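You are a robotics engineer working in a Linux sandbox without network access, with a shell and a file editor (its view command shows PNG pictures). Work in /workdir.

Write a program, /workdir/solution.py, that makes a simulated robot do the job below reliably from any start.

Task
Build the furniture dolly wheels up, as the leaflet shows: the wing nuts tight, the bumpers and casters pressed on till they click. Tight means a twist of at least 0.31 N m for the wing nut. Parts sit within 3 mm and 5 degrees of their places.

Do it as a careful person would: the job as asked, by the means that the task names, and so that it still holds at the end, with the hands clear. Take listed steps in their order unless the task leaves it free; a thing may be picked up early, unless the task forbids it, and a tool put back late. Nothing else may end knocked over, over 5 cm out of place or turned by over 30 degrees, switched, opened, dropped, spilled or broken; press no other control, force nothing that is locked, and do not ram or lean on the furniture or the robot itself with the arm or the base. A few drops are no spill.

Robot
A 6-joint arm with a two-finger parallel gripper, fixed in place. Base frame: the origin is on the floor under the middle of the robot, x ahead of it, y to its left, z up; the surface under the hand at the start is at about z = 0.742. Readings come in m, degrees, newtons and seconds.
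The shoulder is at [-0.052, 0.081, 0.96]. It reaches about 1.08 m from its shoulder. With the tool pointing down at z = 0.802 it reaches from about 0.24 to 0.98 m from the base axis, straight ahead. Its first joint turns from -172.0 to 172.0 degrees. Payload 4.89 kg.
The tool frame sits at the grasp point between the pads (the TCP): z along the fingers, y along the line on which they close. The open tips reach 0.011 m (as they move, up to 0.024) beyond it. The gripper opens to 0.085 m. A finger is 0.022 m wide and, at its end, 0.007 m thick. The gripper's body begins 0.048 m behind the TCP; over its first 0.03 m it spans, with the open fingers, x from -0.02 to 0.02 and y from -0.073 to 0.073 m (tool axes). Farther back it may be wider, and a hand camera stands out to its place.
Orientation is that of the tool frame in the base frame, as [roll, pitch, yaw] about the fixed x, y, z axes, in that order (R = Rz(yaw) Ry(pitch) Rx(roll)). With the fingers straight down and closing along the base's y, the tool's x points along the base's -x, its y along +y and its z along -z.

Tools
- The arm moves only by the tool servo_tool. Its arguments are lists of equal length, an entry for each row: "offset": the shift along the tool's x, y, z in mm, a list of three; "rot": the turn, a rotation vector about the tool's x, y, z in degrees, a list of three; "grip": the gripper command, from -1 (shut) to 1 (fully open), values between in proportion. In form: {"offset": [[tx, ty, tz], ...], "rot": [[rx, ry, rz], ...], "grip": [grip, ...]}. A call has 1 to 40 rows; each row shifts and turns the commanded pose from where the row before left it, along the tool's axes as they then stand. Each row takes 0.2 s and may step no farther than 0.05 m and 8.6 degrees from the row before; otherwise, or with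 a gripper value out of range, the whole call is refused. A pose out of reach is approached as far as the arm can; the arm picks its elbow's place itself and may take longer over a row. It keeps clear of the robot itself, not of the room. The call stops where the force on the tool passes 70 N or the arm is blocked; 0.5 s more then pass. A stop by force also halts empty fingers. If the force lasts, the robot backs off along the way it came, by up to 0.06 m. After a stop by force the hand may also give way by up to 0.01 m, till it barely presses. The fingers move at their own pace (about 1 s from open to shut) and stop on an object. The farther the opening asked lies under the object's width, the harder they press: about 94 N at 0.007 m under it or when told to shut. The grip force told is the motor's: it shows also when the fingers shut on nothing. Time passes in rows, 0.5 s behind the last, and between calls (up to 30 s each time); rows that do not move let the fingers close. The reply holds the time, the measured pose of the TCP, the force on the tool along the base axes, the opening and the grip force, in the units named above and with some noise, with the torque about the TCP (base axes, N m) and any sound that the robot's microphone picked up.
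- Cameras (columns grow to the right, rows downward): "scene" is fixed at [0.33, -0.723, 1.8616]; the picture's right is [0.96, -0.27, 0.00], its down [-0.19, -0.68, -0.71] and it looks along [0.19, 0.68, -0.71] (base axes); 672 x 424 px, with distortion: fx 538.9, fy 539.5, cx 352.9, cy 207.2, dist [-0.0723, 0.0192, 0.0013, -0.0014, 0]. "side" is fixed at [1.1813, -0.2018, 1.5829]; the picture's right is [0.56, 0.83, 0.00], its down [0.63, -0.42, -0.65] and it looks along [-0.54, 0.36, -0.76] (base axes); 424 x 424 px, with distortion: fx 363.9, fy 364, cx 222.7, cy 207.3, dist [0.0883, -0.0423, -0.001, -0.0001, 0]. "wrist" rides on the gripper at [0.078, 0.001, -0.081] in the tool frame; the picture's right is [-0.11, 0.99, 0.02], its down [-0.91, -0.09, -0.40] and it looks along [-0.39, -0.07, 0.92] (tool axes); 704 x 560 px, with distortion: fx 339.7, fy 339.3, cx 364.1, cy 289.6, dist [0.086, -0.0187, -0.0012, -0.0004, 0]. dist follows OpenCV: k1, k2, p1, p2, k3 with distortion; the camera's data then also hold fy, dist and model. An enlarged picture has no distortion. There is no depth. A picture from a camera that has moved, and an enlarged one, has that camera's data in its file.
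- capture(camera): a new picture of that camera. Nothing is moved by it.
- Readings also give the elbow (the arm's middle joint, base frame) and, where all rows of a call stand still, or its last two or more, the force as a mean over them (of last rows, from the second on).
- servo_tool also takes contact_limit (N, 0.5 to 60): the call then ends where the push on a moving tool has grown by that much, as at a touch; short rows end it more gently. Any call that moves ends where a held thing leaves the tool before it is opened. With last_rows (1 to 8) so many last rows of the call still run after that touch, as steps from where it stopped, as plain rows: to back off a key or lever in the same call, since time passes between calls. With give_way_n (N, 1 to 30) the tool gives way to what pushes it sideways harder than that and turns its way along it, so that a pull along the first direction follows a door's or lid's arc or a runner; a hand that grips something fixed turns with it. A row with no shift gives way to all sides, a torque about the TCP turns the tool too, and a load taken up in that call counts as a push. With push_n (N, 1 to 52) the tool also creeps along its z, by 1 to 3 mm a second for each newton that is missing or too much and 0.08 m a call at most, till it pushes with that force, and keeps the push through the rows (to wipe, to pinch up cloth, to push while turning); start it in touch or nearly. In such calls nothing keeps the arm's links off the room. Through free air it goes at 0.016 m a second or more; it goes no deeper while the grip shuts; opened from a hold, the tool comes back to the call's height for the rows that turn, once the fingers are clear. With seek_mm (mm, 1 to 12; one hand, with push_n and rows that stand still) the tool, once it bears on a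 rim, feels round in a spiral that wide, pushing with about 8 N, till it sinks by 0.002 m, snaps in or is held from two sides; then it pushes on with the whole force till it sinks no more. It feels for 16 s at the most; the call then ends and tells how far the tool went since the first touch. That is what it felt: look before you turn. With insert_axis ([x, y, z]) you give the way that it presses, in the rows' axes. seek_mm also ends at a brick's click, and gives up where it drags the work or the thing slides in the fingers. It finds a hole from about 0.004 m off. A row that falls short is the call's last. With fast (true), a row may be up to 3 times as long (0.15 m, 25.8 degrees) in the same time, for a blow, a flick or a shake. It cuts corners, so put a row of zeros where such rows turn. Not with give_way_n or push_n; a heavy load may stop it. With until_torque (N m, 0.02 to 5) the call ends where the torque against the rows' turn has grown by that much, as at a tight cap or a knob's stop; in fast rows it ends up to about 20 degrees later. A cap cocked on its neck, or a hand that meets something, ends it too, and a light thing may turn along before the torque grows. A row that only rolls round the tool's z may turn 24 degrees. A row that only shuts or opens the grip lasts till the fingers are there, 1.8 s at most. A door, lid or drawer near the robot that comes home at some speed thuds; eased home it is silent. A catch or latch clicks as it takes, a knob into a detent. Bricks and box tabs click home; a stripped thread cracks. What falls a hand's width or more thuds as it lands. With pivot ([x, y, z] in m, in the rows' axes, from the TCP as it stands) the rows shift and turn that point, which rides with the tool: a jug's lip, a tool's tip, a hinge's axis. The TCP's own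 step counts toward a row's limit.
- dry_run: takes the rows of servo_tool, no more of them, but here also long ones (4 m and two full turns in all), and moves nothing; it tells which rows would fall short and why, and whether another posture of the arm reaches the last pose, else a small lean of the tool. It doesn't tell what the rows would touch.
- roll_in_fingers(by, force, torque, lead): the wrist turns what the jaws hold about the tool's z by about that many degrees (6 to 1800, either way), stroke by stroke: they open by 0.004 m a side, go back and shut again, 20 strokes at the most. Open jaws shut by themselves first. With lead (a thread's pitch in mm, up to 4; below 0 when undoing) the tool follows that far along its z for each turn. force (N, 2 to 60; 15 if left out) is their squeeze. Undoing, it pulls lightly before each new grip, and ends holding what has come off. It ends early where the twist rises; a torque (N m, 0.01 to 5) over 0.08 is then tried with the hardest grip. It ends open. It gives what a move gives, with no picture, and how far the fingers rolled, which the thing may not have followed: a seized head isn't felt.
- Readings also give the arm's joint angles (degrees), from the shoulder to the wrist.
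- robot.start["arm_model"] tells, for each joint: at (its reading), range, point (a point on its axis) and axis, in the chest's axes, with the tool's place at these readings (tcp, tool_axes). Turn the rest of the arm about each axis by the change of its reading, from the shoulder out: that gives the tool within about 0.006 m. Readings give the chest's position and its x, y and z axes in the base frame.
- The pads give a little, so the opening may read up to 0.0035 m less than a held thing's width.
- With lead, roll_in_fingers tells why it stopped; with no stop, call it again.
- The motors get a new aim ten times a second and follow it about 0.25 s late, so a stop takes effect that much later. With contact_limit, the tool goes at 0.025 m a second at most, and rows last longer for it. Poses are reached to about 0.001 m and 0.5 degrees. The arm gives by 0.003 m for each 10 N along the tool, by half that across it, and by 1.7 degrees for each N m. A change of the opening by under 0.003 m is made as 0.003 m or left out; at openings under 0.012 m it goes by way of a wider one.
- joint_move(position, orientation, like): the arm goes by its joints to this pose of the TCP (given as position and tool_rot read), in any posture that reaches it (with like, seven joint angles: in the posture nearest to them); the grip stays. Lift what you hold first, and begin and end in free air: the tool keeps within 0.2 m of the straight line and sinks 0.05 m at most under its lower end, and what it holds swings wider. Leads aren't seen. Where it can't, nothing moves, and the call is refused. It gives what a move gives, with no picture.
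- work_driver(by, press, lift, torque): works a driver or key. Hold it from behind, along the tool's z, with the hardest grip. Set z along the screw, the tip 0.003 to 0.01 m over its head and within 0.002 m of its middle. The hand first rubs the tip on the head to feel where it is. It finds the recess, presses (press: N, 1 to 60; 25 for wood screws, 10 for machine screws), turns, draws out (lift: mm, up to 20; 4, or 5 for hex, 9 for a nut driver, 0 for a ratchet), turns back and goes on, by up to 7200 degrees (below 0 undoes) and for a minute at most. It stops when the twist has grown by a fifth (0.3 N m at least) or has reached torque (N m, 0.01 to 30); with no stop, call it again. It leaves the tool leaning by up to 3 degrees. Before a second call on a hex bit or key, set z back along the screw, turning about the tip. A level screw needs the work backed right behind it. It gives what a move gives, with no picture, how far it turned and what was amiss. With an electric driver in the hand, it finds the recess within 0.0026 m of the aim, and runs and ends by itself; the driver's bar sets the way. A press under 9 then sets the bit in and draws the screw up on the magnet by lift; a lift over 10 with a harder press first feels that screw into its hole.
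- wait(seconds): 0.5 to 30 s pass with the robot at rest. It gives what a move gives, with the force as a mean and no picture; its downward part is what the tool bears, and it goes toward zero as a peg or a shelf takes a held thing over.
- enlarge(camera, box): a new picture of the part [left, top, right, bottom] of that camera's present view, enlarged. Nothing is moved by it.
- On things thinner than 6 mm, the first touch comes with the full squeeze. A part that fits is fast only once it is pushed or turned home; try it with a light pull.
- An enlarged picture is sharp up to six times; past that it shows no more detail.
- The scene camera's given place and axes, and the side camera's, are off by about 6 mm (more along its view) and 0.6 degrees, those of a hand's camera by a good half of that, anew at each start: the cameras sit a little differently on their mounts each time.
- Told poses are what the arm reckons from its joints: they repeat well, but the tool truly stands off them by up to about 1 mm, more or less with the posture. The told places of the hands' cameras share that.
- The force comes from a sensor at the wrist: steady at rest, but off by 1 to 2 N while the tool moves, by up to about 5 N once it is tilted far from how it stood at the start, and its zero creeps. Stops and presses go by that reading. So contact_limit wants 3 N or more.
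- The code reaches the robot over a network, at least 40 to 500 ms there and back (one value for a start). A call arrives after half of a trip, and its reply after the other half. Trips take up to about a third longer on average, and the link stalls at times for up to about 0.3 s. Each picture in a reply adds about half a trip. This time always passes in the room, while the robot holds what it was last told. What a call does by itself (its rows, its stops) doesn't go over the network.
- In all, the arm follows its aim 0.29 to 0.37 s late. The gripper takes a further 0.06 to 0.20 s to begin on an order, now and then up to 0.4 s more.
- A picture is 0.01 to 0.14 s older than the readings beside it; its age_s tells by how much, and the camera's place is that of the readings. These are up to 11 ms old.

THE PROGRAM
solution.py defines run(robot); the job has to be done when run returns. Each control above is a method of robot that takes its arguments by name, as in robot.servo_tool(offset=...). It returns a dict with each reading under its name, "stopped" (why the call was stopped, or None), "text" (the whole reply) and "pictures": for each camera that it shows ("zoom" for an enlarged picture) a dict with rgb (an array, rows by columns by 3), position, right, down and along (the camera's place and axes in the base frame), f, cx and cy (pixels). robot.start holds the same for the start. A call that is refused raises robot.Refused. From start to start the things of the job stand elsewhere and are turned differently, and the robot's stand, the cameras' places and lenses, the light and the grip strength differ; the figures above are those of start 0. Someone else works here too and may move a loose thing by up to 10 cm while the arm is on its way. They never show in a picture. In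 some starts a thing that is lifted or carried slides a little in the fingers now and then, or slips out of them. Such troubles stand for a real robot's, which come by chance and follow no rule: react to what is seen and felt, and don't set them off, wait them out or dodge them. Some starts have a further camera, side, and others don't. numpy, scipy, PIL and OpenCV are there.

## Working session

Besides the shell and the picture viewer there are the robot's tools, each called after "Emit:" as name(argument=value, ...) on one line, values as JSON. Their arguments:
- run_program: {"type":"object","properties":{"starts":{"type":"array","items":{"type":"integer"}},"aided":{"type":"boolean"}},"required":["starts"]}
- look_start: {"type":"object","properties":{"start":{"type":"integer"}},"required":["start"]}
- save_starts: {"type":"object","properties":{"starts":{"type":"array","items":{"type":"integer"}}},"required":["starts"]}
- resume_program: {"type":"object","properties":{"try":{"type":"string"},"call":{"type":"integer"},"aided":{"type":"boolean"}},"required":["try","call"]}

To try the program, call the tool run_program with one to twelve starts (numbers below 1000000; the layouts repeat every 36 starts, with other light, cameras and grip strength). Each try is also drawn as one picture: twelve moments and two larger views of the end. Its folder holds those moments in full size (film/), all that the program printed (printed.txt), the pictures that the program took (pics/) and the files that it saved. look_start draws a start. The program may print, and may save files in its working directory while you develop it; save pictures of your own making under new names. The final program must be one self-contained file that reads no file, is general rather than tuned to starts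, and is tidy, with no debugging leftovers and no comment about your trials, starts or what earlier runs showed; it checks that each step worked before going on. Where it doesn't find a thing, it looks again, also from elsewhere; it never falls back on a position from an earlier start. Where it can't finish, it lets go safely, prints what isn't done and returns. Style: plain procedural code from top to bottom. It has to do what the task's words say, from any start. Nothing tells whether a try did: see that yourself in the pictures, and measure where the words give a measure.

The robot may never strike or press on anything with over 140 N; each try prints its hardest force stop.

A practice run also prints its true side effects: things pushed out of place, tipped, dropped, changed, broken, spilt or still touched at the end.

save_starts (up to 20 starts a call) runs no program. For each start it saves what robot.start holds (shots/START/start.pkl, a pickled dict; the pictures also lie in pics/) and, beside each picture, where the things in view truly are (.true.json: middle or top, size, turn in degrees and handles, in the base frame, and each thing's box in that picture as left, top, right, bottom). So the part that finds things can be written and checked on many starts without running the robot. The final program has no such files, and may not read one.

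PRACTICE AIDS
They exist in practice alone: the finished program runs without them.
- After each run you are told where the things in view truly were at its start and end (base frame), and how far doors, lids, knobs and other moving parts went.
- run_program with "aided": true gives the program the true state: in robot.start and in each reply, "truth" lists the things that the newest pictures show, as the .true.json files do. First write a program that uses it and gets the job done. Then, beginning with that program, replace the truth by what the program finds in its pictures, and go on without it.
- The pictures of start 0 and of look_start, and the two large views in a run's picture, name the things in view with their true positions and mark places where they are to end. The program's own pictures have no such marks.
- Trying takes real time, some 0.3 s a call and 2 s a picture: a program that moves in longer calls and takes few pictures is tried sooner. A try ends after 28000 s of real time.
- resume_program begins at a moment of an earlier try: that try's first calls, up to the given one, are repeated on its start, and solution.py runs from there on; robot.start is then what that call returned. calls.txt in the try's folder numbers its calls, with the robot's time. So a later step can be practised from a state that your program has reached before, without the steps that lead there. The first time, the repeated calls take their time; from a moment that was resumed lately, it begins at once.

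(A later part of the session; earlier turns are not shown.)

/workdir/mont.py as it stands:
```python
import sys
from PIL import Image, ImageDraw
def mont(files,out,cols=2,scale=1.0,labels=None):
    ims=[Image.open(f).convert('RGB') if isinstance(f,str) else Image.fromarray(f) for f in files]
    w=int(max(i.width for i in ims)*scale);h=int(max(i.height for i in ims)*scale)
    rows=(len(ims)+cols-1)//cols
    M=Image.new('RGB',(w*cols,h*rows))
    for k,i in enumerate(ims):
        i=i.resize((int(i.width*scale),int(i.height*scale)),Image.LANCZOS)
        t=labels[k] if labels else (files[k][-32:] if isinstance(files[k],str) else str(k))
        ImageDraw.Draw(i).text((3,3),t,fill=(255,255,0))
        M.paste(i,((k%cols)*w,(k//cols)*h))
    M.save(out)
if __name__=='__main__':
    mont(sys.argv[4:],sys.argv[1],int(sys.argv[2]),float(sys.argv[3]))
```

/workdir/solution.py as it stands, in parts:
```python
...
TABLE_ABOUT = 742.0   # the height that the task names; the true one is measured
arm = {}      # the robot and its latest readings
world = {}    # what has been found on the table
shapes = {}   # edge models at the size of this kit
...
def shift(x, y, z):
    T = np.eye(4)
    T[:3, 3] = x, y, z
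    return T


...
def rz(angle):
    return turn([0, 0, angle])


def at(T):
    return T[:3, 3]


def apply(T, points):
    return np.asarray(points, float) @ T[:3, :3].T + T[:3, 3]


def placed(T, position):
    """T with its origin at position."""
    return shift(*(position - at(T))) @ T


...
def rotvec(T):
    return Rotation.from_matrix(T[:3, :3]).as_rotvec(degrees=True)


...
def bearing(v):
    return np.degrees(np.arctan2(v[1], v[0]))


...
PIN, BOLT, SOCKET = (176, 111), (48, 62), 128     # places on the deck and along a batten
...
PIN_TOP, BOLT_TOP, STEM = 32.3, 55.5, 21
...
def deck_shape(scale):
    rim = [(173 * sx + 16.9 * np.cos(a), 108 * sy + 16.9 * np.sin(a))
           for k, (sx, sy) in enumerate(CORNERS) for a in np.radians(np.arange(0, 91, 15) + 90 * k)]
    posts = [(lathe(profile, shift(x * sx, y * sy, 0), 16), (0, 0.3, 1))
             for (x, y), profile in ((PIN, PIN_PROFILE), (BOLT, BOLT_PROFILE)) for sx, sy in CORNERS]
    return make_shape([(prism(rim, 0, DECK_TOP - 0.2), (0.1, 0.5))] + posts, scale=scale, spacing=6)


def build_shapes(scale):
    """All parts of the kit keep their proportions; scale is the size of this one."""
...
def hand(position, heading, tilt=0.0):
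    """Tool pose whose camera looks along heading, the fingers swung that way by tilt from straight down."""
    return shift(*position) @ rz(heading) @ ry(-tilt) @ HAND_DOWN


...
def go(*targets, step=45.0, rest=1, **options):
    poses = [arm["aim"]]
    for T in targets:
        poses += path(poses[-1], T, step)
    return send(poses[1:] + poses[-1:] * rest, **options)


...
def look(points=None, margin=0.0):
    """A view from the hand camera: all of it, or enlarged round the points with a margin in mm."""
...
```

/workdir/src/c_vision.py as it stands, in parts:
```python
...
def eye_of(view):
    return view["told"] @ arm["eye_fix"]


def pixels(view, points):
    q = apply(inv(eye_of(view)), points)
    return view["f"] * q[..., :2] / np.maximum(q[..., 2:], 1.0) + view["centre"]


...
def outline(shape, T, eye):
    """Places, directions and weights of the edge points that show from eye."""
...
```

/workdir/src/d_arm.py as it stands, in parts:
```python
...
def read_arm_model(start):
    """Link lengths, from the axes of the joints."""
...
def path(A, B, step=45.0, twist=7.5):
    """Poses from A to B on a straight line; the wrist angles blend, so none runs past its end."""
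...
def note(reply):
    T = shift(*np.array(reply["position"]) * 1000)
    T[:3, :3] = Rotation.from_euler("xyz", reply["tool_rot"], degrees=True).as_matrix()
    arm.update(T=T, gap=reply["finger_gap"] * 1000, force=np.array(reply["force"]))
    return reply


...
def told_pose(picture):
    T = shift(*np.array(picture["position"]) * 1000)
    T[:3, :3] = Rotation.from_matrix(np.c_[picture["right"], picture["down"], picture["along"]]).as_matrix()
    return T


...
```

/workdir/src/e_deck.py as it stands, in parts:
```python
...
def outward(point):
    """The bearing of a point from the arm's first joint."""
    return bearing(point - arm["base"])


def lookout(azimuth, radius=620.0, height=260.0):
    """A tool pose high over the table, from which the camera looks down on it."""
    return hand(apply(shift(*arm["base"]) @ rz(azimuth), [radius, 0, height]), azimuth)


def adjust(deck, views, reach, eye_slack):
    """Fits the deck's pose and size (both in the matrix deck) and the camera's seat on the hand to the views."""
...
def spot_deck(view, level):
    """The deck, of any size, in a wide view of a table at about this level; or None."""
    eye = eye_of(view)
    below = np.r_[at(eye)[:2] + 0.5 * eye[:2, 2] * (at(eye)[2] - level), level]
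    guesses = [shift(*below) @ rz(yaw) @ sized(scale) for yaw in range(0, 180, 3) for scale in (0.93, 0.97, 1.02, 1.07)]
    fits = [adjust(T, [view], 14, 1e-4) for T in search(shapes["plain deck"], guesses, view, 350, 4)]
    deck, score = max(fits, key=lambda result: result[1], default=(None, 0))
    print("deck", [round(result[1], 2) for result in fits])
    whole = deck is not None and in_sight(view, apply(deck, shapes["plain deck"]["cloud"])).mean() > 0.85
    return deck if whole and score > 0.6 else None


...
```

```bash
cd /workdir && python3 - <<'EOF'
s=open('src/e_deck.py').read()
i=s.index('    print("deck"')
s=s[:i]+'''    return deck if score > 0.55 else None


def find_deck():
    """Sweeps the camera round the robot till it has the deck; then looks at it from many sides."""
    shapes["plain deck"] = deck_shape(1.0)
    first = outward(at(arm["T"]))
    go(placed(arm["aim"], np.r_[at(arm["aim"])[:2], at(lookout(0))[2]]), rest=0)
    for azimuth in sorted(range(-120, 121, 30), key=lambda a: abs(a - first)):
        go(lookout(azimuth, 540), rest=2)
        deck = spot_deck(look(), TABLE_ABOUT)
        if deck is not None and measure_deck(outward(at(deck))):
            return True
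    return False


def measure_deck(azimuth):
    go(lookout(azimuth, 560), rest=2)
    views = [look()]
    deck = spot_deck(views[0], TABLE_ABOUT)
    if deck is None:
        return False
    if deck[:3, 1] @ (at(deck) - arm["base"]) < 0:
        deck = deck @ rz(180)
    away = bearing(deck[:3, 1])
    for x in (170, -170):
        go(hand(apply(deck, [x, -40, 220]), away), rest=2)
        views.append(look(apply(deck, shapes["plain deck"]["cloud"]), 25))
    deck, score = adjust(deck, views, 10, 1.0)
    for sx, sy, heading, tilt in ((-1, -1, 140, 0), (-1, 1, 50, 0), (1, 1, -40, 0), (1, -1, -130, 0),
                                  (-1, -1, -90, -35), (1, -1, -90, 30)):
        if score < 0.6:
            return False
        bolt = apply(deck, [sx * BOLT[0], sy * BOLT[1], BOLT_TOP])
        go(hand(bolt, away + heading, tilt) @ shift(0, 0, -55), rest=2)
        views += [look(apply(deck, shapes["plain deck"]["cloud"]), 15), look(bolt, 25)]
        deck, score = adjust(deck, views, 4, 1.0)
    print(at(deck), bearing(deck[:3, 0]), norm(deck[:3, 0]), at(arm["eye_fix"]), rotvec(arm["eye_fix"]), score)
    world.update(scale=norm(deck[:3, 0]), level=at(deck)[2], deck=shift(*at(deck)) @ rz(bearing(deck[:3, 0])), views=views)
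    build_shapes(world["scale"])
    return score > 0.6

'''
open('src/e_deck.py','w').write(s)
EOF
cat src/[a-e]_*.py exp/x0.py exp/e9.py > solution.py
```

```text
(no output)
```

Emit:
run_program(starts=[0,2,3,4,5,6,8,9,10])

```text
start 0: the program ran to its end; ended at 97 s after 89 calls; force stops 0; side effects: none; picture: runs/013_start0/film.png
truly, at the start (base frame, m): caster batten middle [0.403, 0.501, 0.755], turned 30.0 degrees; caster batten middle [0.353, 0.588, 0.755], turned 35.0 degrees; washer middle [0.632, -0.079, 0.764], turned -31.0 degrees; washer middle [0.695, -0.026, 0.764], turned 135.0 degrees; washer middle [0.761, 0.028, 0.764], turned 120.0 degrees; washer middle [0.822, 0.08, 0.764], turned -45.0 degrees; corner bumper middle [0.243, 0.635, 0.75], turned 12.0 degrees; wing nut middle [0.701, -0.192, 0.753], turned 83.0 degrees; caster middle [0.583, -0.02, 0.781], turned -50.0 degrees; corner bumper middle [0.379, 0.713, 0.75], turned -139.0 degrees; wing nut middle [0.962, -0.05, 0.753], turned -158.0 degrees; caster middle [0.426, 0.166, 0.758], turned -37.0 degrees; corner bumper middle [0.596, 0.783, 0.75], turned 166.0 degrees; wing nut middle [0.856, -0.152, 0.753], turned 111.0 degrees; caster middle [0.711, 0.086, 0.781], turned -50.0 degrees; corner bumper middle [0.698, 0.479, 0.75], turned 132.0 degrees
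truly, at the end (base frame, m): caster batten middle [0.403, 0.501, 0.755], turned 30.0 degrees; caster batten middle [0.353, 0.588, 0.755], turned 35.0 degrees; washer middle [0.632, -0.079, 0.764], turned -31.0 degrees; washer middle [0.695, -0.026, 0.764], turned 135.0 degrees; washer middle [0.761, 0.028, 0.764], turned 120.0 degrees; washer middle [0.822, 0.08, 0.764], turned -45.0 degrees; corner bumper middle [0.243, 0.635, 0.75], turned 12.0 degrees; wing nut middle [0.701, -0.192, 0.753], turned 83.0 degrees; caster middle [0.583, -0.02, 0.781], turned -50.0 degrees; corner bumper middle [0.379, 0.713, 0.75], turned -139.0 degrees; wing nut middle [0.962, -0.05, 0.753], turned -158.0 degrees; caster middle [0.426, 0.166, 0.758], turned -37.0 degrees; corner bumper middle [0.596, 0.783, 0.75], turned 166.0 degrees; wing nut middle [0.856, -0.152, 0.753], turned 111.0 degrees; caster middle [0.711, 0.086, 0.781], turned -50.0 degrees; corner bumper middle [0.698, 0.479, 0.75], turned 132.0 degrees
[560.74 297.34 741.3 ] -55.8122928156121 1.036691062205611 [-0.13 -0.52 -3.88] [ 0.14  0.08 -0.3 ] 0.9200774949759821
True
touch 0.6566718919685854 [-0.3, -0.1, 3.4]

start 2: the program ran to its end; ended at 69 s after 89 calls; force stops 0; side effects: none; picture: runs/013_start2/film.png
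truly, at the start (base frame, m): caster batten middle [0.351, 0.624, 0.75], turned 48.0 degrees; caster batten middle [0.312, 0.688, 0.75], turned 45.0 degrees; washer middle [0.71, 0.094, 0.758], turned -46.0 degrees; washer middle [0.772, 0.156, 0.758], turned 128.0 degrees; washer middle [0.831, 0.217, 0.758], turned -45.0 degrees; washer middle [0.893, 0.277, 0.758], turned 117.0 degrees; corner bumper middle [0.224, 0.829, 0.744], turned -152.0 degrees; wing nut middle [0.823, 0.162, 0.756], turned -58.0 degrees; caster middle [0.653, 0.15, 0.777], turned -45.0 degrees; corner bumper middle [0.148, 0.667, 0.744], turned -22.0 degrees; wing nut middle [0.992, 0.315, 0.748], turned -67.0 degrees; caster middle [0.714, 0.211, 0.777], turned -45.0 degrees; corner bumper middle [0.511, 0.829, 0.744], turned 133.0 degrees; wing nut middle [0.902, 0.045, 0.748], turned -116.0 degrees; caster middle [0.914, 0.423, 0.753], turned -125.0 degrees; corner bumper middle [0.426, 0.877, 0.744], turned 69.0 degrees
truly, at the end (base frame, m): caster batten middle [0.351, 0.624, 0.75], turned 48.0 degrees; caster batten middle [0.312, 0.688, 0.75], turned 45.0 degrees; washer middle [0.71, 0.094, 0.758], turned -46.0 degrees; washer middle [0.772, 0.156, 0.758], turned 128.0 degrees; washer middle [0.831, 0.217, 0.758], turned -45.0 degrees; washer middle [0.893, 0.277, 0.758], turned 117.0 degrees; corner bumper middle [0.224, 0.829, 0.744], turned -152.0 degrees; wing nut middle [0.823, 0.162, 0.756], turned -58.0 degrees; caster middle [0.653, 0.15, 0.777], turned -45.0 degrees; corner bumper middle [0.148, 0.667, 0.744], turned -22.0 degrees; wing nut middle [0.992, 0.315, 0.748], turned -67.0 degrees; caster middle [0.714, 0.211, 0.777], turned -45.0 degrees; corner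 bumper middle [0.511, 0.829, 0.744], turned 133.0 degrees; wing nut middle [0.902, 0.045, 0.748], turned -116.0 degrees; caster middle [0.914, 0.423, 0.753], turned -125.0 degrees; corner bumper middle [0.426, 0.877, 0.744], turned 69.0 degrees
[560.75 444.75 735.46] -44.276718891781556 1.0807970226083357 [-1.9   1.69  1.57] [ 0.04  0.28 -0.22] 0.8812327577977924
True
touch 0.0022493548611919323 [0.1, -0.1, 3.3]

start 3: the program ran to its end; ended at 87 s after 89 calls; force stops 0; side effects: none; picture: runs/013_start3/film.png
truly, at the start (base frame, m): caster batten middle [0.337, 0.641, 0.752], turned 40.0 degrees; caster batten middle [0.287, 0.766, 0.752], turned 36.0 degrees; washer middle [0.672, 0.125, 0.761], turned -58.0 degrees; washer middle [0.734, 0.182, 0.761], turned 131.0 degrees; washer middle [0.797, 0.239, 0.761], turned 130.0 degrees; washer middle [0.86, 0.296, 0.761], turned -32.0 degrees; corner bumper middle [0.291, 0.48, 0.747], turned -133.0 degrees; wing nut middle [0.852, 0.038, 0.75], turned 44.0 degrees; caster middle [0.381, 0.357, 0.755], turned -164.0 degrees; corner bumper middle [0.12, 0.784, 0.747], turned -177.0 degrees; wing nut middle [0.761, 0.013, 0.75], turned -69.0 degrees; caster middle [1.004, 0.211, 0.755], turned 78.0 degrees; corner bumper middle [0.471, 0.795, 0.747], turned -70.0 degrees; wing nut middle [0.524, 0.22, 0.75], turned 108.0 degrees; caster middle [0.785, 0.509, 0.755], turned 10.0 degrees; corner bumper middle [0.157, 0.873, 0.747], turned -32.0 degrees
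truly, at the end (base frame, m): caster batten middle [0.337, 0.641, 0.752], turned 40.0 degrees; caster batten middle [0.287, 0.766, 0.752], turned 36.0 degrees; washer middle [0.672, 0.125, 0.761], turned -58.0 degrees; washer middle [0.734, 0.182, 0.761], turned 131.0 degrees; washer middle [0.797, 0.239, 0.761], turned 130.0 degrees; washer middle [0.86, 0.296, 0.761], turned -32.0 degrees; corner bumper middle [0.291, 0.48, 0.747], turned -133.0 degrees; wing nut middle [0.852, 0.038, 0.75], turned 44.0 degrees; caster middle [0.381, 0.357, 0.755], turned -164.0 degrees; corner bumper middle [0.12, 0.784, 0.747], turned -177.0 degrees; wing nut middle [0.761, 0.013, 0.75], turned -69.0 degrees; caster middle [1.004, 0.211, 0.755], turned 78.0 degrees; corner bumper middle [0.471, 0.795, 0.747], turned -70.0 degrees; wing nut middle [0.524, 0.22, 0.75], turned 108.0 degrees; caster middle [0.785, 0.509, 0.755], turned 10.0 degrees; corner bumper middle [0.157, 0.873, 0.747], turned -32.0 degrees
[530.5  479.45 737.62] -47.04449892083095 1.0589836973271487 [-3.68  1.81 -0.56] [-0.23 -0.27  0.27] 0.8473715062775878
True
touch 0.8387683955629655 [-0.2, 0.2, 2.5]

start 4: the program ran to its end; ended at 68 s after 89 calls; force stops 0; side effects: none; picture: runs/013_start4/film.png
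truly, at the start (base frame, m): caster batten middle [0.473, 0.587, 0.751], turned -148.0 degrees; caster batten middle [0.358, 0.617, 0.751], turned 22.0 degrees; washer middle [0.659, -0.036, 0.759], turned -57.0 degrees; washer middle [0.727, 0.008, 0.759], turned -57.0 degrees; washer middle [0.794, 0.051, 0.759], turned -57.0 degrees; washer middle [0.861, 0.095, 0.759], turned -57.0 degrees; corner bumper middle [0.278, 0.707, 0.746], turned 134.0 degrees; wing nut middle [0.653, -0.132, 0.749], turned -163.0 degrees; caster middle [0.855, -0.11, 0.754], turned -25.0 degrees; corner bumper middle [0.642, 0.761, 0.746], turned 124.0 degrees; wing nut middle [0.892, 0.046, 0.757], turned -105.0 degrees; caster middle [0.952, -0.058, 0.754], turned -30.0 degrees; corner bumper middle [0.164, 0.663, 0.746], turned -134.0 degrees; wing nut middle [0.712, -0.175, 0.749], turned -176.0 degrees; caster middle [0.908, 0.232, 0.754], turned -41.0 degrees; corner bumper middle [0.522, 0.786, 0.746], turned 81.0 degrees
truly, at the end (base frame, m): caster batten middle [0.473, 0.587, 0.751], turned -148.0 degrees; caster batten middle [0.358, 0.617, 0.751], turned 22.0 degrees; washer middle [0.659, -0.036, 0.759], turned -57.0 degrees; washer middle [0.727, 0.008, 0.759], turned -57.0 degrees; washer middle [0.794, 0.051, 0.759], turned -57.0 degrees; washer middle [0.861, 0.095, 0.759], turned -57.0 degrees; corner bumper middle [0.278, 0.707, 0.746], turned 134.0 degrees; wing nut middle [0.653, -0.132, 0.749], turned -163.0 degrees; caster middle [0.855, -0.11, 0.754], turned -25.0 degrees; corner bumper middle [0.642, 0.761, 0.746], turned 124.0 degrees; wing nut middle [0.892, 0.046, 0.757], turned -105.0 degrees; caster middle [0.952, -0.058, 0.754], turned -30.0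 degrees; corner bumper middle [0.164, 0.663, 0.746], turned -134.0 degrees; wing nut middle [0.712, -0.175, 0.749], turned -176.0 degrees; caster middle [0.908, 0.232, 0.754], turned -41.0 degrees; corner bumper middle [0.522, 0.786, 0.746], turned 81.0 degrees
[579.46 325.1  737.58] -56.96709976580142 1.0046549758718633 [-0.25 -0.4  -3.45] [-0.04 -0.05 -0.26] 0.8476584299362767
True
touch 0.6481469629881076 [-2.5, -0.7, 4.5]

start 5: the program ran to its end; ended at 84 s after 89 calls; force stops 0; side effects: none; picture: runs/013_start5/film.png
truly, at the start (base frame, m): caster batten middle [0.319, 0.651, 0.747], turned 39.0 degrees; caster batten middle [0.239, 0.707, 0.747], turned 45.0 degrees; washer middle [0.544, 0.059, 0.755], turned 140.0 degrees; washer middle [0.607, 0.114, 0.755], turned -73.0 degrees; washer middle [0.668, 0.166, 0.755], turned 116.0 degrees; washer middle [0.731, 0.219, 0.755], turned 133.0 degrees; corner bumper middle [0.404, 0.886, 0.741], turned -111.0 degrees; wing nut middle [0.777, 0.073, 0.744], turned 6.0 degrees; caster middle [0.706, -0.013, 0.749], turned 41.0 degrees; corner bumper middle [0.196, 0.486, 0.741], turned -163.0 degrees; wing nut middle [0.581, -0.006, 0.753], turned -34.0 degrees; caster middle [0.557, 0.17, 0.772], turned -55.0 degrees; corner bumper middle [0.319, 0.869, 0.741], turned -38.0 degrees; wing nut middle [0.681, -0.09, 0.744], turned -51.0 degrees; caster middle [0.422, 0.189, 0.749], turned -160.0 degrees; corner bumper middle [0.245, 0.894, 0.741], turned 33.0 degrees
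truly, at the end (base frame, m): caster batten middle [0.319, 0.651, 0.747], turned 39.0 degrees; caster batten middle [0.239, 0.707, 0.747], turned 45.0 degrees; washer middle [0.544, 0.059, 0.755], turned 140.0 degrees; washer middle [0.607, 0.114, 0.755], turned -73.0 degrees; washer middle [0.668, 0.166, 0.755], turned 116.0 degrees; washer middle [0.731, 0.219, 0.755], turned 133.0 degrees; corner bumper middle [0.404, 0.886, 0.741], turned -111.0 degrees; wing nut middle [0.777, 0.073, 0.744], turned 6.0 degrees; caster middle [0.706, -0.013, 0.749], turned 41.0 degrees; corner bumper middle [0.196, 0.486, 0.741], turned -163.0 degrees; wing nut middle [0.581, -0.006, 0.753], turned -34.0 degrees; caster middle [0.557, 0.17, 0.772], turned -55.0 degrees; corner bumper middle [0.319, 0.869, 0.741], turned -38.0 degrees; wing nut middle [0.681, -0.09, 0.744], turned -51.0 degrees; caster middle [0.422, 0.189, 0.749], turned -160.0 degrees; corner bumper middle [0.245, 0.894, 0.741], turned 33.0 degrees
[454.1  427.13 733.  ] -54.54141066083092 1.02437211614621 [ 1.18 -0.95 -4.98] [-0.25  0.03 -0.71] 0.8855702285195386
True
touch 0.18128945462240154 [0.0, 0.4, 3.1]

start 6: the program ran to its end; ended at 82 s after 89 calls; force stops 0; side effects: none; picture: runs/013_start6/film.png
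truly, at the start (base frame, m): caster batten middle [0.524, 0.347, 0.757], turned 25.0 degrees; caster batten middle [0.628, 0.654, 0.757], turned -87.0 degrees; washer middle [0.559, -0.233, 0.765], turned -78.0 degrees; washer middle [0.634, -0.218, 0.765], turned -78.0 degrees; washer middle [0.71, -0.202, 0.765], turned -78.0 degrees; washer middle [0.785, -0.186, 0.765], turned -78.0 degrees; corner bumper middle [0.505, 0.442, 0.753], turned 152.0 degrees; wing nut middle [0.536, -0.374, 0.755], turned -54.0 degrees; caster middle [0.425, -0.03, 0.76], turned 112.0 degrees; corner bumper middle [0.497, 0.585, 0.753], turned -85.0 degrees; wing nut middle [0.749, -0.254, 0.763], turned 168.0 degrees; caster middle [0.93, -0.242, 0.76], turned 48.0 degrees; corner bumper middle [0.415, 0.624, 0.753], turned 168.0 degrees; wing nut middle [0.829, -0.085, 0.755], turned -76.0 degrees; caster middle [0.666, -0.416, 0.76], turned 3.0 degrees; corner bumper middle [0.751, 0.406, 0.753], turned 80.0 degrees
truly, at the end (base frame, m): caster batten middle [0.524, 0.347, 0.757], turned 25.0 degrees; caster batten middle [0.628, 0.654, 0.757], turned -87.0 degrees; washer middle [0.559, -0.233, 0.765], turned -78.0 degrees; washer middle [0.634, -0.218, 0.765], turned -78.0 degrees; washer middle [0.71, -0.202, 0.765], turned -78.0 degrees; washer middle [0.785, -0.186, 0.765], turned -78.0 degrees; corner bumper middle [0.505, 0.442, 0.753], turned 152.0 degrees; wing nut middle [0.536, -0.374, 0.755], turned -54.0 degrees; caster middle [0.425, -0.03, 0.76], turned 112.0 degrees; corner bumper middle [0.497, 0.585, 0.753], turned -85.0 degrees; wing nut middle [0.749, -0.254, 0.763], turned 168.0 degrees; caster middle [0.93, -0.242, 0.76], turned 48.0 degrees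; corner bumper middle [0.415, 0.624, 0.753], turned 168.0 degrees; wing nut middle [0.829, -0.085, 0.755], turned -76.0 degrees; caster middle [0.666, -0.416, 0.76], turned 3.0 degrees; corner bumper middle [0.751, 0.406, 0.753], turned 80.0 degrees
[589.29 105.22 744.56] -77.47701818076523 0.9622948453593273 [1.37 0.85 2.72] [0.06 0.2  0.12] 0.9060424681427988
True
touch 0.6341382930338568 [-0.6, 0.0, 3.5]

start 8: the program ran to its end; ended at 72 s after 89 calls; force stops 0; side effects: none; picture: runs/013_start8/film.png
truly, at the start (base frame, m): caster batten middle [0.534, 0.538, 0.754], turned 26.0 degrees; caster batten middle [0.663, 0.74, 0.754], turned -147.0 degrees; washer middle [0.733, -0.018, 0.762], turned 123.0 degrees; washer middle [0.802, 0.024, 0.762], turned 123.0 degrees; washer middle [0.871, 0.065, 0.762], turned 137.0 degrees; washer middle [0.941, 0.108, 0.762], turned -39.0 degrees; corner bumper middle [0.454, 0.583, 0.749], turned -41.0 degrees; wing nut middle [0.628, 0.079, 0.752], turned 82.0 degrees; caster middle [1.022, 0.212, 0.757], turned 67.0 degrees; corner bumper middle [0.416, 0.786, 0.749], turned 60.0 degrees; wing nut middle [0.894, -0.02, 0.76], turned 46.0 degrees; caster middle [0.764, 0.087, 0.779], turned -59.0 degrees; corner bumper middle [0.359, 0.627, 0.749], turned 2.0 degrees; wing nut middle [0.665, -0.04, 0.752], turned -67.0 degrees; caster middle [0.817, 0.424, 0.757], turned 17.0 degrees; corner bumper middle [0.605, 0.833, 0.749], turned 131.0 degrees
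truly, at the end (base frame, m): caster batten middle [0.534, 0.538, 0.754], turned 26.0 degrees; caster batten middle [0.663, 0.74, 0.754], turned -147.0 degrees; washer middle [0.733, -0.018, 0.762], turned 123.0 degrees; washer middle [0.802, 0.024, 0.762], turned 123.0 degrees; washer middle [0.871, 0.065, 0.762], turned 137.0 degrees; washer middle [0.941, 0.108, 0.762], turned -39.0 degrees; corner bumper middle [0.454, 0.583, 0.749], turned -41.0 degrees; wing nut middle [0.628, 0.079, 0.752], turned 82.0 degrees; caster middle [1.022, 0.212, 0.757], turned 67.0 degrees; corner bumper middle [0.416, 0.786, 0.749], turned 60.0 degrees; wing nut middle [0.894, -0.02, 0.76], turned 46.0 degrees; caster middle [0.764, 0.087, 0.779], turned -59.0 degrees; corner bumper middle [0.359, 0.627, 0.749], turned 2.0 degrees; wing nut middle [0.665, -0.04, 0.752], turned -67.0 degrees; caster middle [0.817, 0.424, 0.757], turned 17.0 degrees; corner bumper middle [0.605, 0.833, 0.749], turned 131.0 degrees
[673.18 338.5  740.25] -59.58244829817678 1.0095530351013018 [-0.25  1.2  -0.  ] [-0.32  0.16 -0.17] 0.863357606168941
True
touch 0.5920523362657377 [-0.5, -0.3, 3.0]

start 9: the program ran to its end; ended at 116 s after 89 calls; force stops 0; side effects: none; picture: runs/013_start9/film.png
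truly, at the start (base frame, m): caster batten middle [0.409, 0.648, 0.761], turned 36.0 degrees; caster batten middle [0.394, 0.783, 0.761], turned -142.0 degrees; washer middle [0.7, 0.132, 0.769], turned 119.0 degrees; washer middle [0.766, 0.18, 0.769], turned 113.0 degrees; washer middle [0.832, 0.226, 0.769], turned 113.0 degrees; washer middle [0.9, 0.275, 0.769], turned -70.0 degrees; corner bumper middle [0.167, 0.79, 0.755], turned -84.0 degrees; wing nut middle [0.776, -0.046, 0.758], turned -13.0 degrees; caster middle [0.443, 0.385, 0.763], turned 56.0 degrees; corner bumper middle [0.23, 0.673, 0.755], turned 168.0 degrees; wing nut middle [0.846, 0.024, 0.758], turned -50.0 degrees; caster middle [0.96, 0.092, 0.763], turned -53.0 degrees; corner bumper middle [0.328, 0.832, 0.755], turned 87.0 degrees; wing nut middle [1.043, 0.366, 0.758], turned 112.0 degrees; caster middle [0.94, 0.401, 0.763], turned 17.0 degrees; corner bumper middle [0.57, 0.79, 0.755], turned 13.0 degrees
truly, at the end (base frame, m): caster batten middle [0.409, 0.648, 0.761], turned 36.0 degrees; caster batten middle [0.394, 0.783, 0.761], turned -142.0 degrees; washer middle [0.7, 0.132, 0.769], turned 119.0 degrees; washer middle [0.766, 0.18, 0.769], turned 113.0 degrees; washer middle [0.832, 0.226, 0.769], turned 113.0 degrees; washer middle [0.9, 0.275, 0.769], turned -70.0 degrees; corner bumper middle [0.167, 0.79, 0.755], turned -84.0 degrees; wing nut middle [0.776, -0.046, 0.758], turned -13.0 degrees; caster middle [0.443, 0.385, 0.763], turned 56.0 degrees; corner bumper middle [0.23, 0.673, 0.755], turned 168.0 degrees; wing nut middle [0.846, 0.024, 0.758], turned -50.0 degrees; caster middle [0.96, 0.092, 0.763], turned -53.0 degrees; corner bumper middle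 [0.328, 0.832, 0.755], turned 87.0 degrees; wing nut middle [1.043, 0.366, 0.758], turned 112.0 degrees; caster middle [0.94, 0.401, 0.763], turned 17.0 degrees; corner bumper middle [0.57, 0.79, 0.755], turned 13.0 degrees
[596.14 468.91 747.05] -51.24741172443334 1.0274570199580604 [0.16 4.78 1.21] [ 0.01 -0.27 -0.26] 0.8469571363806094
True
touch 0.4758508965406918 [-0.2, -0.2, 3.1]

start 10: the program ran to its end; ended at 79 s after 89 calls; force stops 0; side effects: none; picture: runs/013_start10/film.png
truly, at the start (base frame, m): caster batten middle [0.335, 0.659, 0.753], turned 38.0 degrees; caster batten middle [0.274, 0.726, 0.753], turned 50.0 degrees; washer middle [0.583, 0.121, 0.761], turned -55.0 degrees; washer middle [0.648, 0.169, 0.761], turned 128.0 degrees; washer middle [0.715, 0.214, 0.761], turned 112.0 degrees; washer middle [0.78, 0.261, 0.761], turned -42.0 degrees; corner bumper middle [0.143, 0.853, 0.748], turned 127.0 degrees; wing nut middle [0.726, -0.032, 0.751], turned 77.0 degrees; caster middle [0.54, 0.183, 0.778], turned -55.0 degrees; corner bumper middle [0.43, 0.908, 0.748], turned -142.0 degrees; wing nut middle [0.892, 0.133, 0.751], turned -114.0 degrees; caster middle [0.776, 0.034, 0.755], turned 55.0 degrees; corner bumper middle [0.171, 0.773, 0.748], turned -63.0 degrees; wing nut middle [0.739, 0.45, 0.751], turned -2.0 degrees; caster middle [0.451, 0.189, 0.755], turned 131.0 degrees; corner bumper middle [0.237, 0.87, 0.748], turned -161.0 degrees
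truly, at the end (base frame, m): caster batten middle [0.335, 0.659, 0.753], turned 38.0 degrees; caster batten middle [0.274, 0.726, 0.753], turned 50.0 degrees; washer middle [0.583, 0.121, 0.761], turned -55.0 degrees; washer middle [0.648, 0.169, 0.761], turned 128.0 degrees; washer middle [0.715, 0.214, 0.761], turned 112.0 degrees; washer middle [0.78, 0.261, 0.761], turned -42.0 degrees; corner bumper middle [0.143, 0.853, 0.748], turned 127.0 degrees; wing nut middle [0.726, -0.032, 0.751], turned 77.0 degrees; caster middle [0.54, 0.183, 0.778], turned -55.0 degrees; corner bumper middle [0.43, 0.908, 0.748], turned -142.0 degrees; wing nut middle [0.892, 0.133, 0.751], turned -114.0 degrees; caster middle [0.776, 0.034, 0.755], turned 55.0 degrees; corner bumper middle [0.171, 0.773, 0.748], turned -63.0 degrees; wing nut middle [0.739, 0.45, 0.751], turned -2.0 degrees; caster middle [0.451, 0.189, 0.755], turned 131.0 degrees; corner bumper middle [0.237, 0.87, 0.748], turned -161.0 degrees
[492.11 465.   739.48] -52.560542544814545 1.0054072816660793 [ 0.72 -0.99  0.31] [-0.49  0.36  0.2 ] 0.8975445204364357
True
touch 0.1347000901142792 [-0.2, -0.3, 3.3]
```

```bash
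cd /workdir && cat > exp/off.py <<'EOF'
import pickle,glob,json,sys,time
for f in sorted(glob.glob('/workdir/src/[a-z]_*.py')): exec(compile(open(f).read(),f,'exec'))
np.set_printoptions(precision=2,suppress=True,linewidth=170)
sys.path.insert(0,'/workdir')
DATA={int(p.split('start')[1].split('/')[0]):p for p in sorted(glob.glob('/workdir/runs/01[2-4]_start*/data.pkl'))}
cur={}
def load(n):
    d=pickle.load(open(DATA[n],'rb')); arm.clear(); arm.update(d['arm']); world.clear(); world.update(d['world']); build_shapes(world['scale'])
    for V in d['V']: V['big']['rgb']=cv2.imdecode(V['big']['jpg'],1)
    cur.update(d=d,V=d['V'][1],n=n); return d
def truth(n):
    th={}
    for f in glob.glob(f'/workdir/shots/{n}/pics/*.true.json'):
        for t in json.load(open(f))['things']: th[tuple(t['centre'])]=t
    return list(th.values())
class Fake:
    def enlarge(s,camera,box):
        V=cur['V']; B=V['big']; L=arm['lens']; k=704/(box[2]-box[0]); H=round((box[3]-box[1])*k)
        f=L['f']*k; cx=(L['cx']-box[0])*k; cy=(L['cy']-box[1])*k; q=f/B['f']
        src=B['rgb'] if q>0.7 else cv2.GaussianBlur(B['rgb'],(0,0),0.45/q)
        rgb=V['wide']['rgb'] if k<1.01 else cv2.warpAffine(src,np.array([[q,0,cx-.5-q*B['centre'][0]],[0,q,cy-.5-q*B['centre'][1]]]),(704,H))
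        T=V['wide']['told']
        return dict(pictures=dict(zoom=dict(rgb=rgb,f=f,cx=cx,cy=cy,position=at(T)/1000,right=T[:3,0],down=T[:3,1],along=T[:3,2])))
def goto(k):
    cur['V']=cur['d']['V'][k]; arm['T']=arm['aim']=cur['V']['T']; arm['robot']=Fake()
def draw(img,view,shape,T,col=(255,255,0)):
    p,_,_=outline(shape,T,at(eye_of(view)))
    for u,v in pixels(view,p): cv2.circle(img,(int(u*8+.5),int(v*8+.5)),4,col,-1,cv2.LINE_AA,3)
def save(imgs,out,cols):
    h=max(i.shape[0] for i in imgs); w=max(i.shape[1] for i in imgs); M=np.zeros((h*((len(imgs)+cols-1)//cols),w*cols,3),np.uint8)
    for k,i in enumerate(imgs): M[k//cols*h:k//cols*h+i.shape[0],k%cols*w:k%cols*w+i.shape[1]]=i
    cv2.imwrite(out,M[...,::-1])
EOF
cat > /tmp/t.py <<'EOF'
exec(open('/workdir/exp/off.py').read())
im=[]
for n in (0,3,6,14):
    d=load(n)
    for V in d['V']: im.append(cv2.resize(V['wide']['rgb'],None,fx=.7,fy=.7,interpolation=cv2.INTER_AREA)[::-1,::-1])
save(im,'/workdir/v/m.png',3)
EOF
python3 /tmp/t.py
```

```text
(no output)
```

View /workdir/v/m.png

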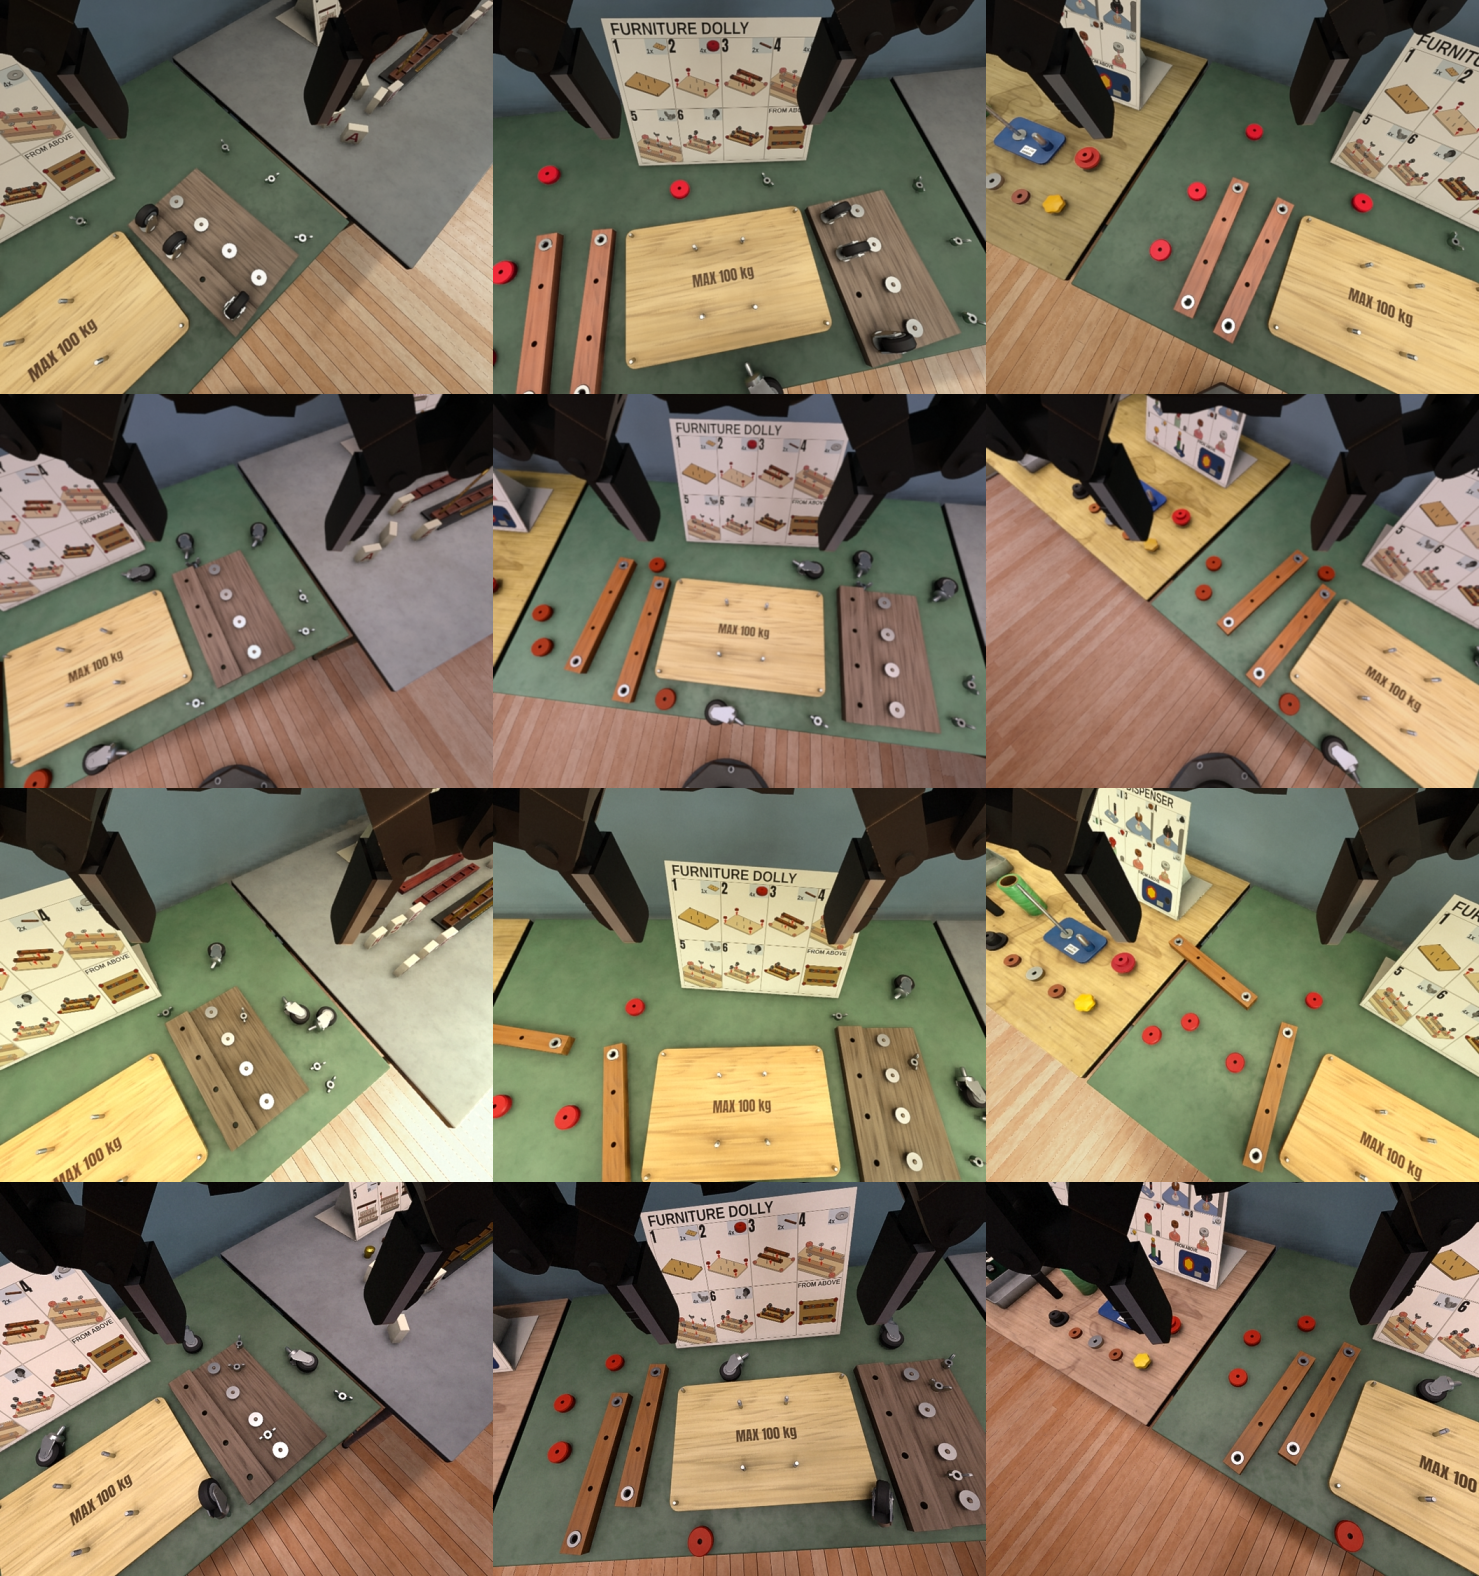

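```bash
cd /workdir && cat > /tmp/t.py <<'EOF'
exec(open('/workdir/exp/off.py').read())
im=[]
for n,cam in ((0,'scene'),(0,'side'),(3,'scene'),(6,'scene'),(8,'scene'),(15,'scene')):
    st=pickle.load(open(f'/workdir/shots/{n}/start.pkl','rb')); c=st['pictures'][cam]
    read_arm_model(st); note(st); T=arm['T']
    m=st['arm_model']; P=np.array(m['point'])*1000+np.array(st['chest position'])*1000
    E=told_pose(c); K=np.array([[c['f'],0,c['cx']],[0,c['f'],c['cy']],[0,0,1]]); dist=np.array(c.get('dist',np.zeros(5)),float)
    pr=lambda X: cv2.projectPoints(apply(inv(E),np.atleast_2d(X)),np.zeros(3),np.zeros(3),K,dist)[0][:,0]
    W=apply(T,[0,0,-arm['hand']]); u=pr(W)[0]; d=apply(inv(E),W)[2]; k=d/c['f']*0.9
    M=np.array([[k,0,250-k*u[0]],[0,k,250-k*u[1]]]); I=cv2.warpAffine(c['rgb'],M,(500,500),flags=cv2.INTER_CUBIC)
    I=(255*(I/255.)**.6).astype(np.uint8)
    for X,r in ((W,45),(P[4],55),(P[5],5),(at(T),3),(apply(T,[78,0,-81]),13),(P[3],60)):
        v=M@np.r_[pr(X)[0],1]; cv2.circle(I,tuple(int(a) for a in v),int(r*c['f']/apply(inv(E),X)[2]*k),(255,255,0),1)
    im.append(I)
print({k:arm[k] for k in ('base','upper','fore','aside','neck','hand')})
save(im,'/workdir/v/m.png',3)
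EOF
python3 /tmp/t.py; python3 mont.py v/m2.png 2 1.1 runs/011_start0/pics/18[45]_zoom.png runs/008_start0/pics/17[45]_zoom.png
```

```text
{'base': array([ 60. ,   0. , 960.1]), 'upper': np.float64(425.06816400203155), 'fore': np.float64(392.0213130372696), 'aside': np.float64(133.89701124010205), 'neck': np.float64(100.00561165167296), 'hand': np.float64(242.11016676314418)}
```

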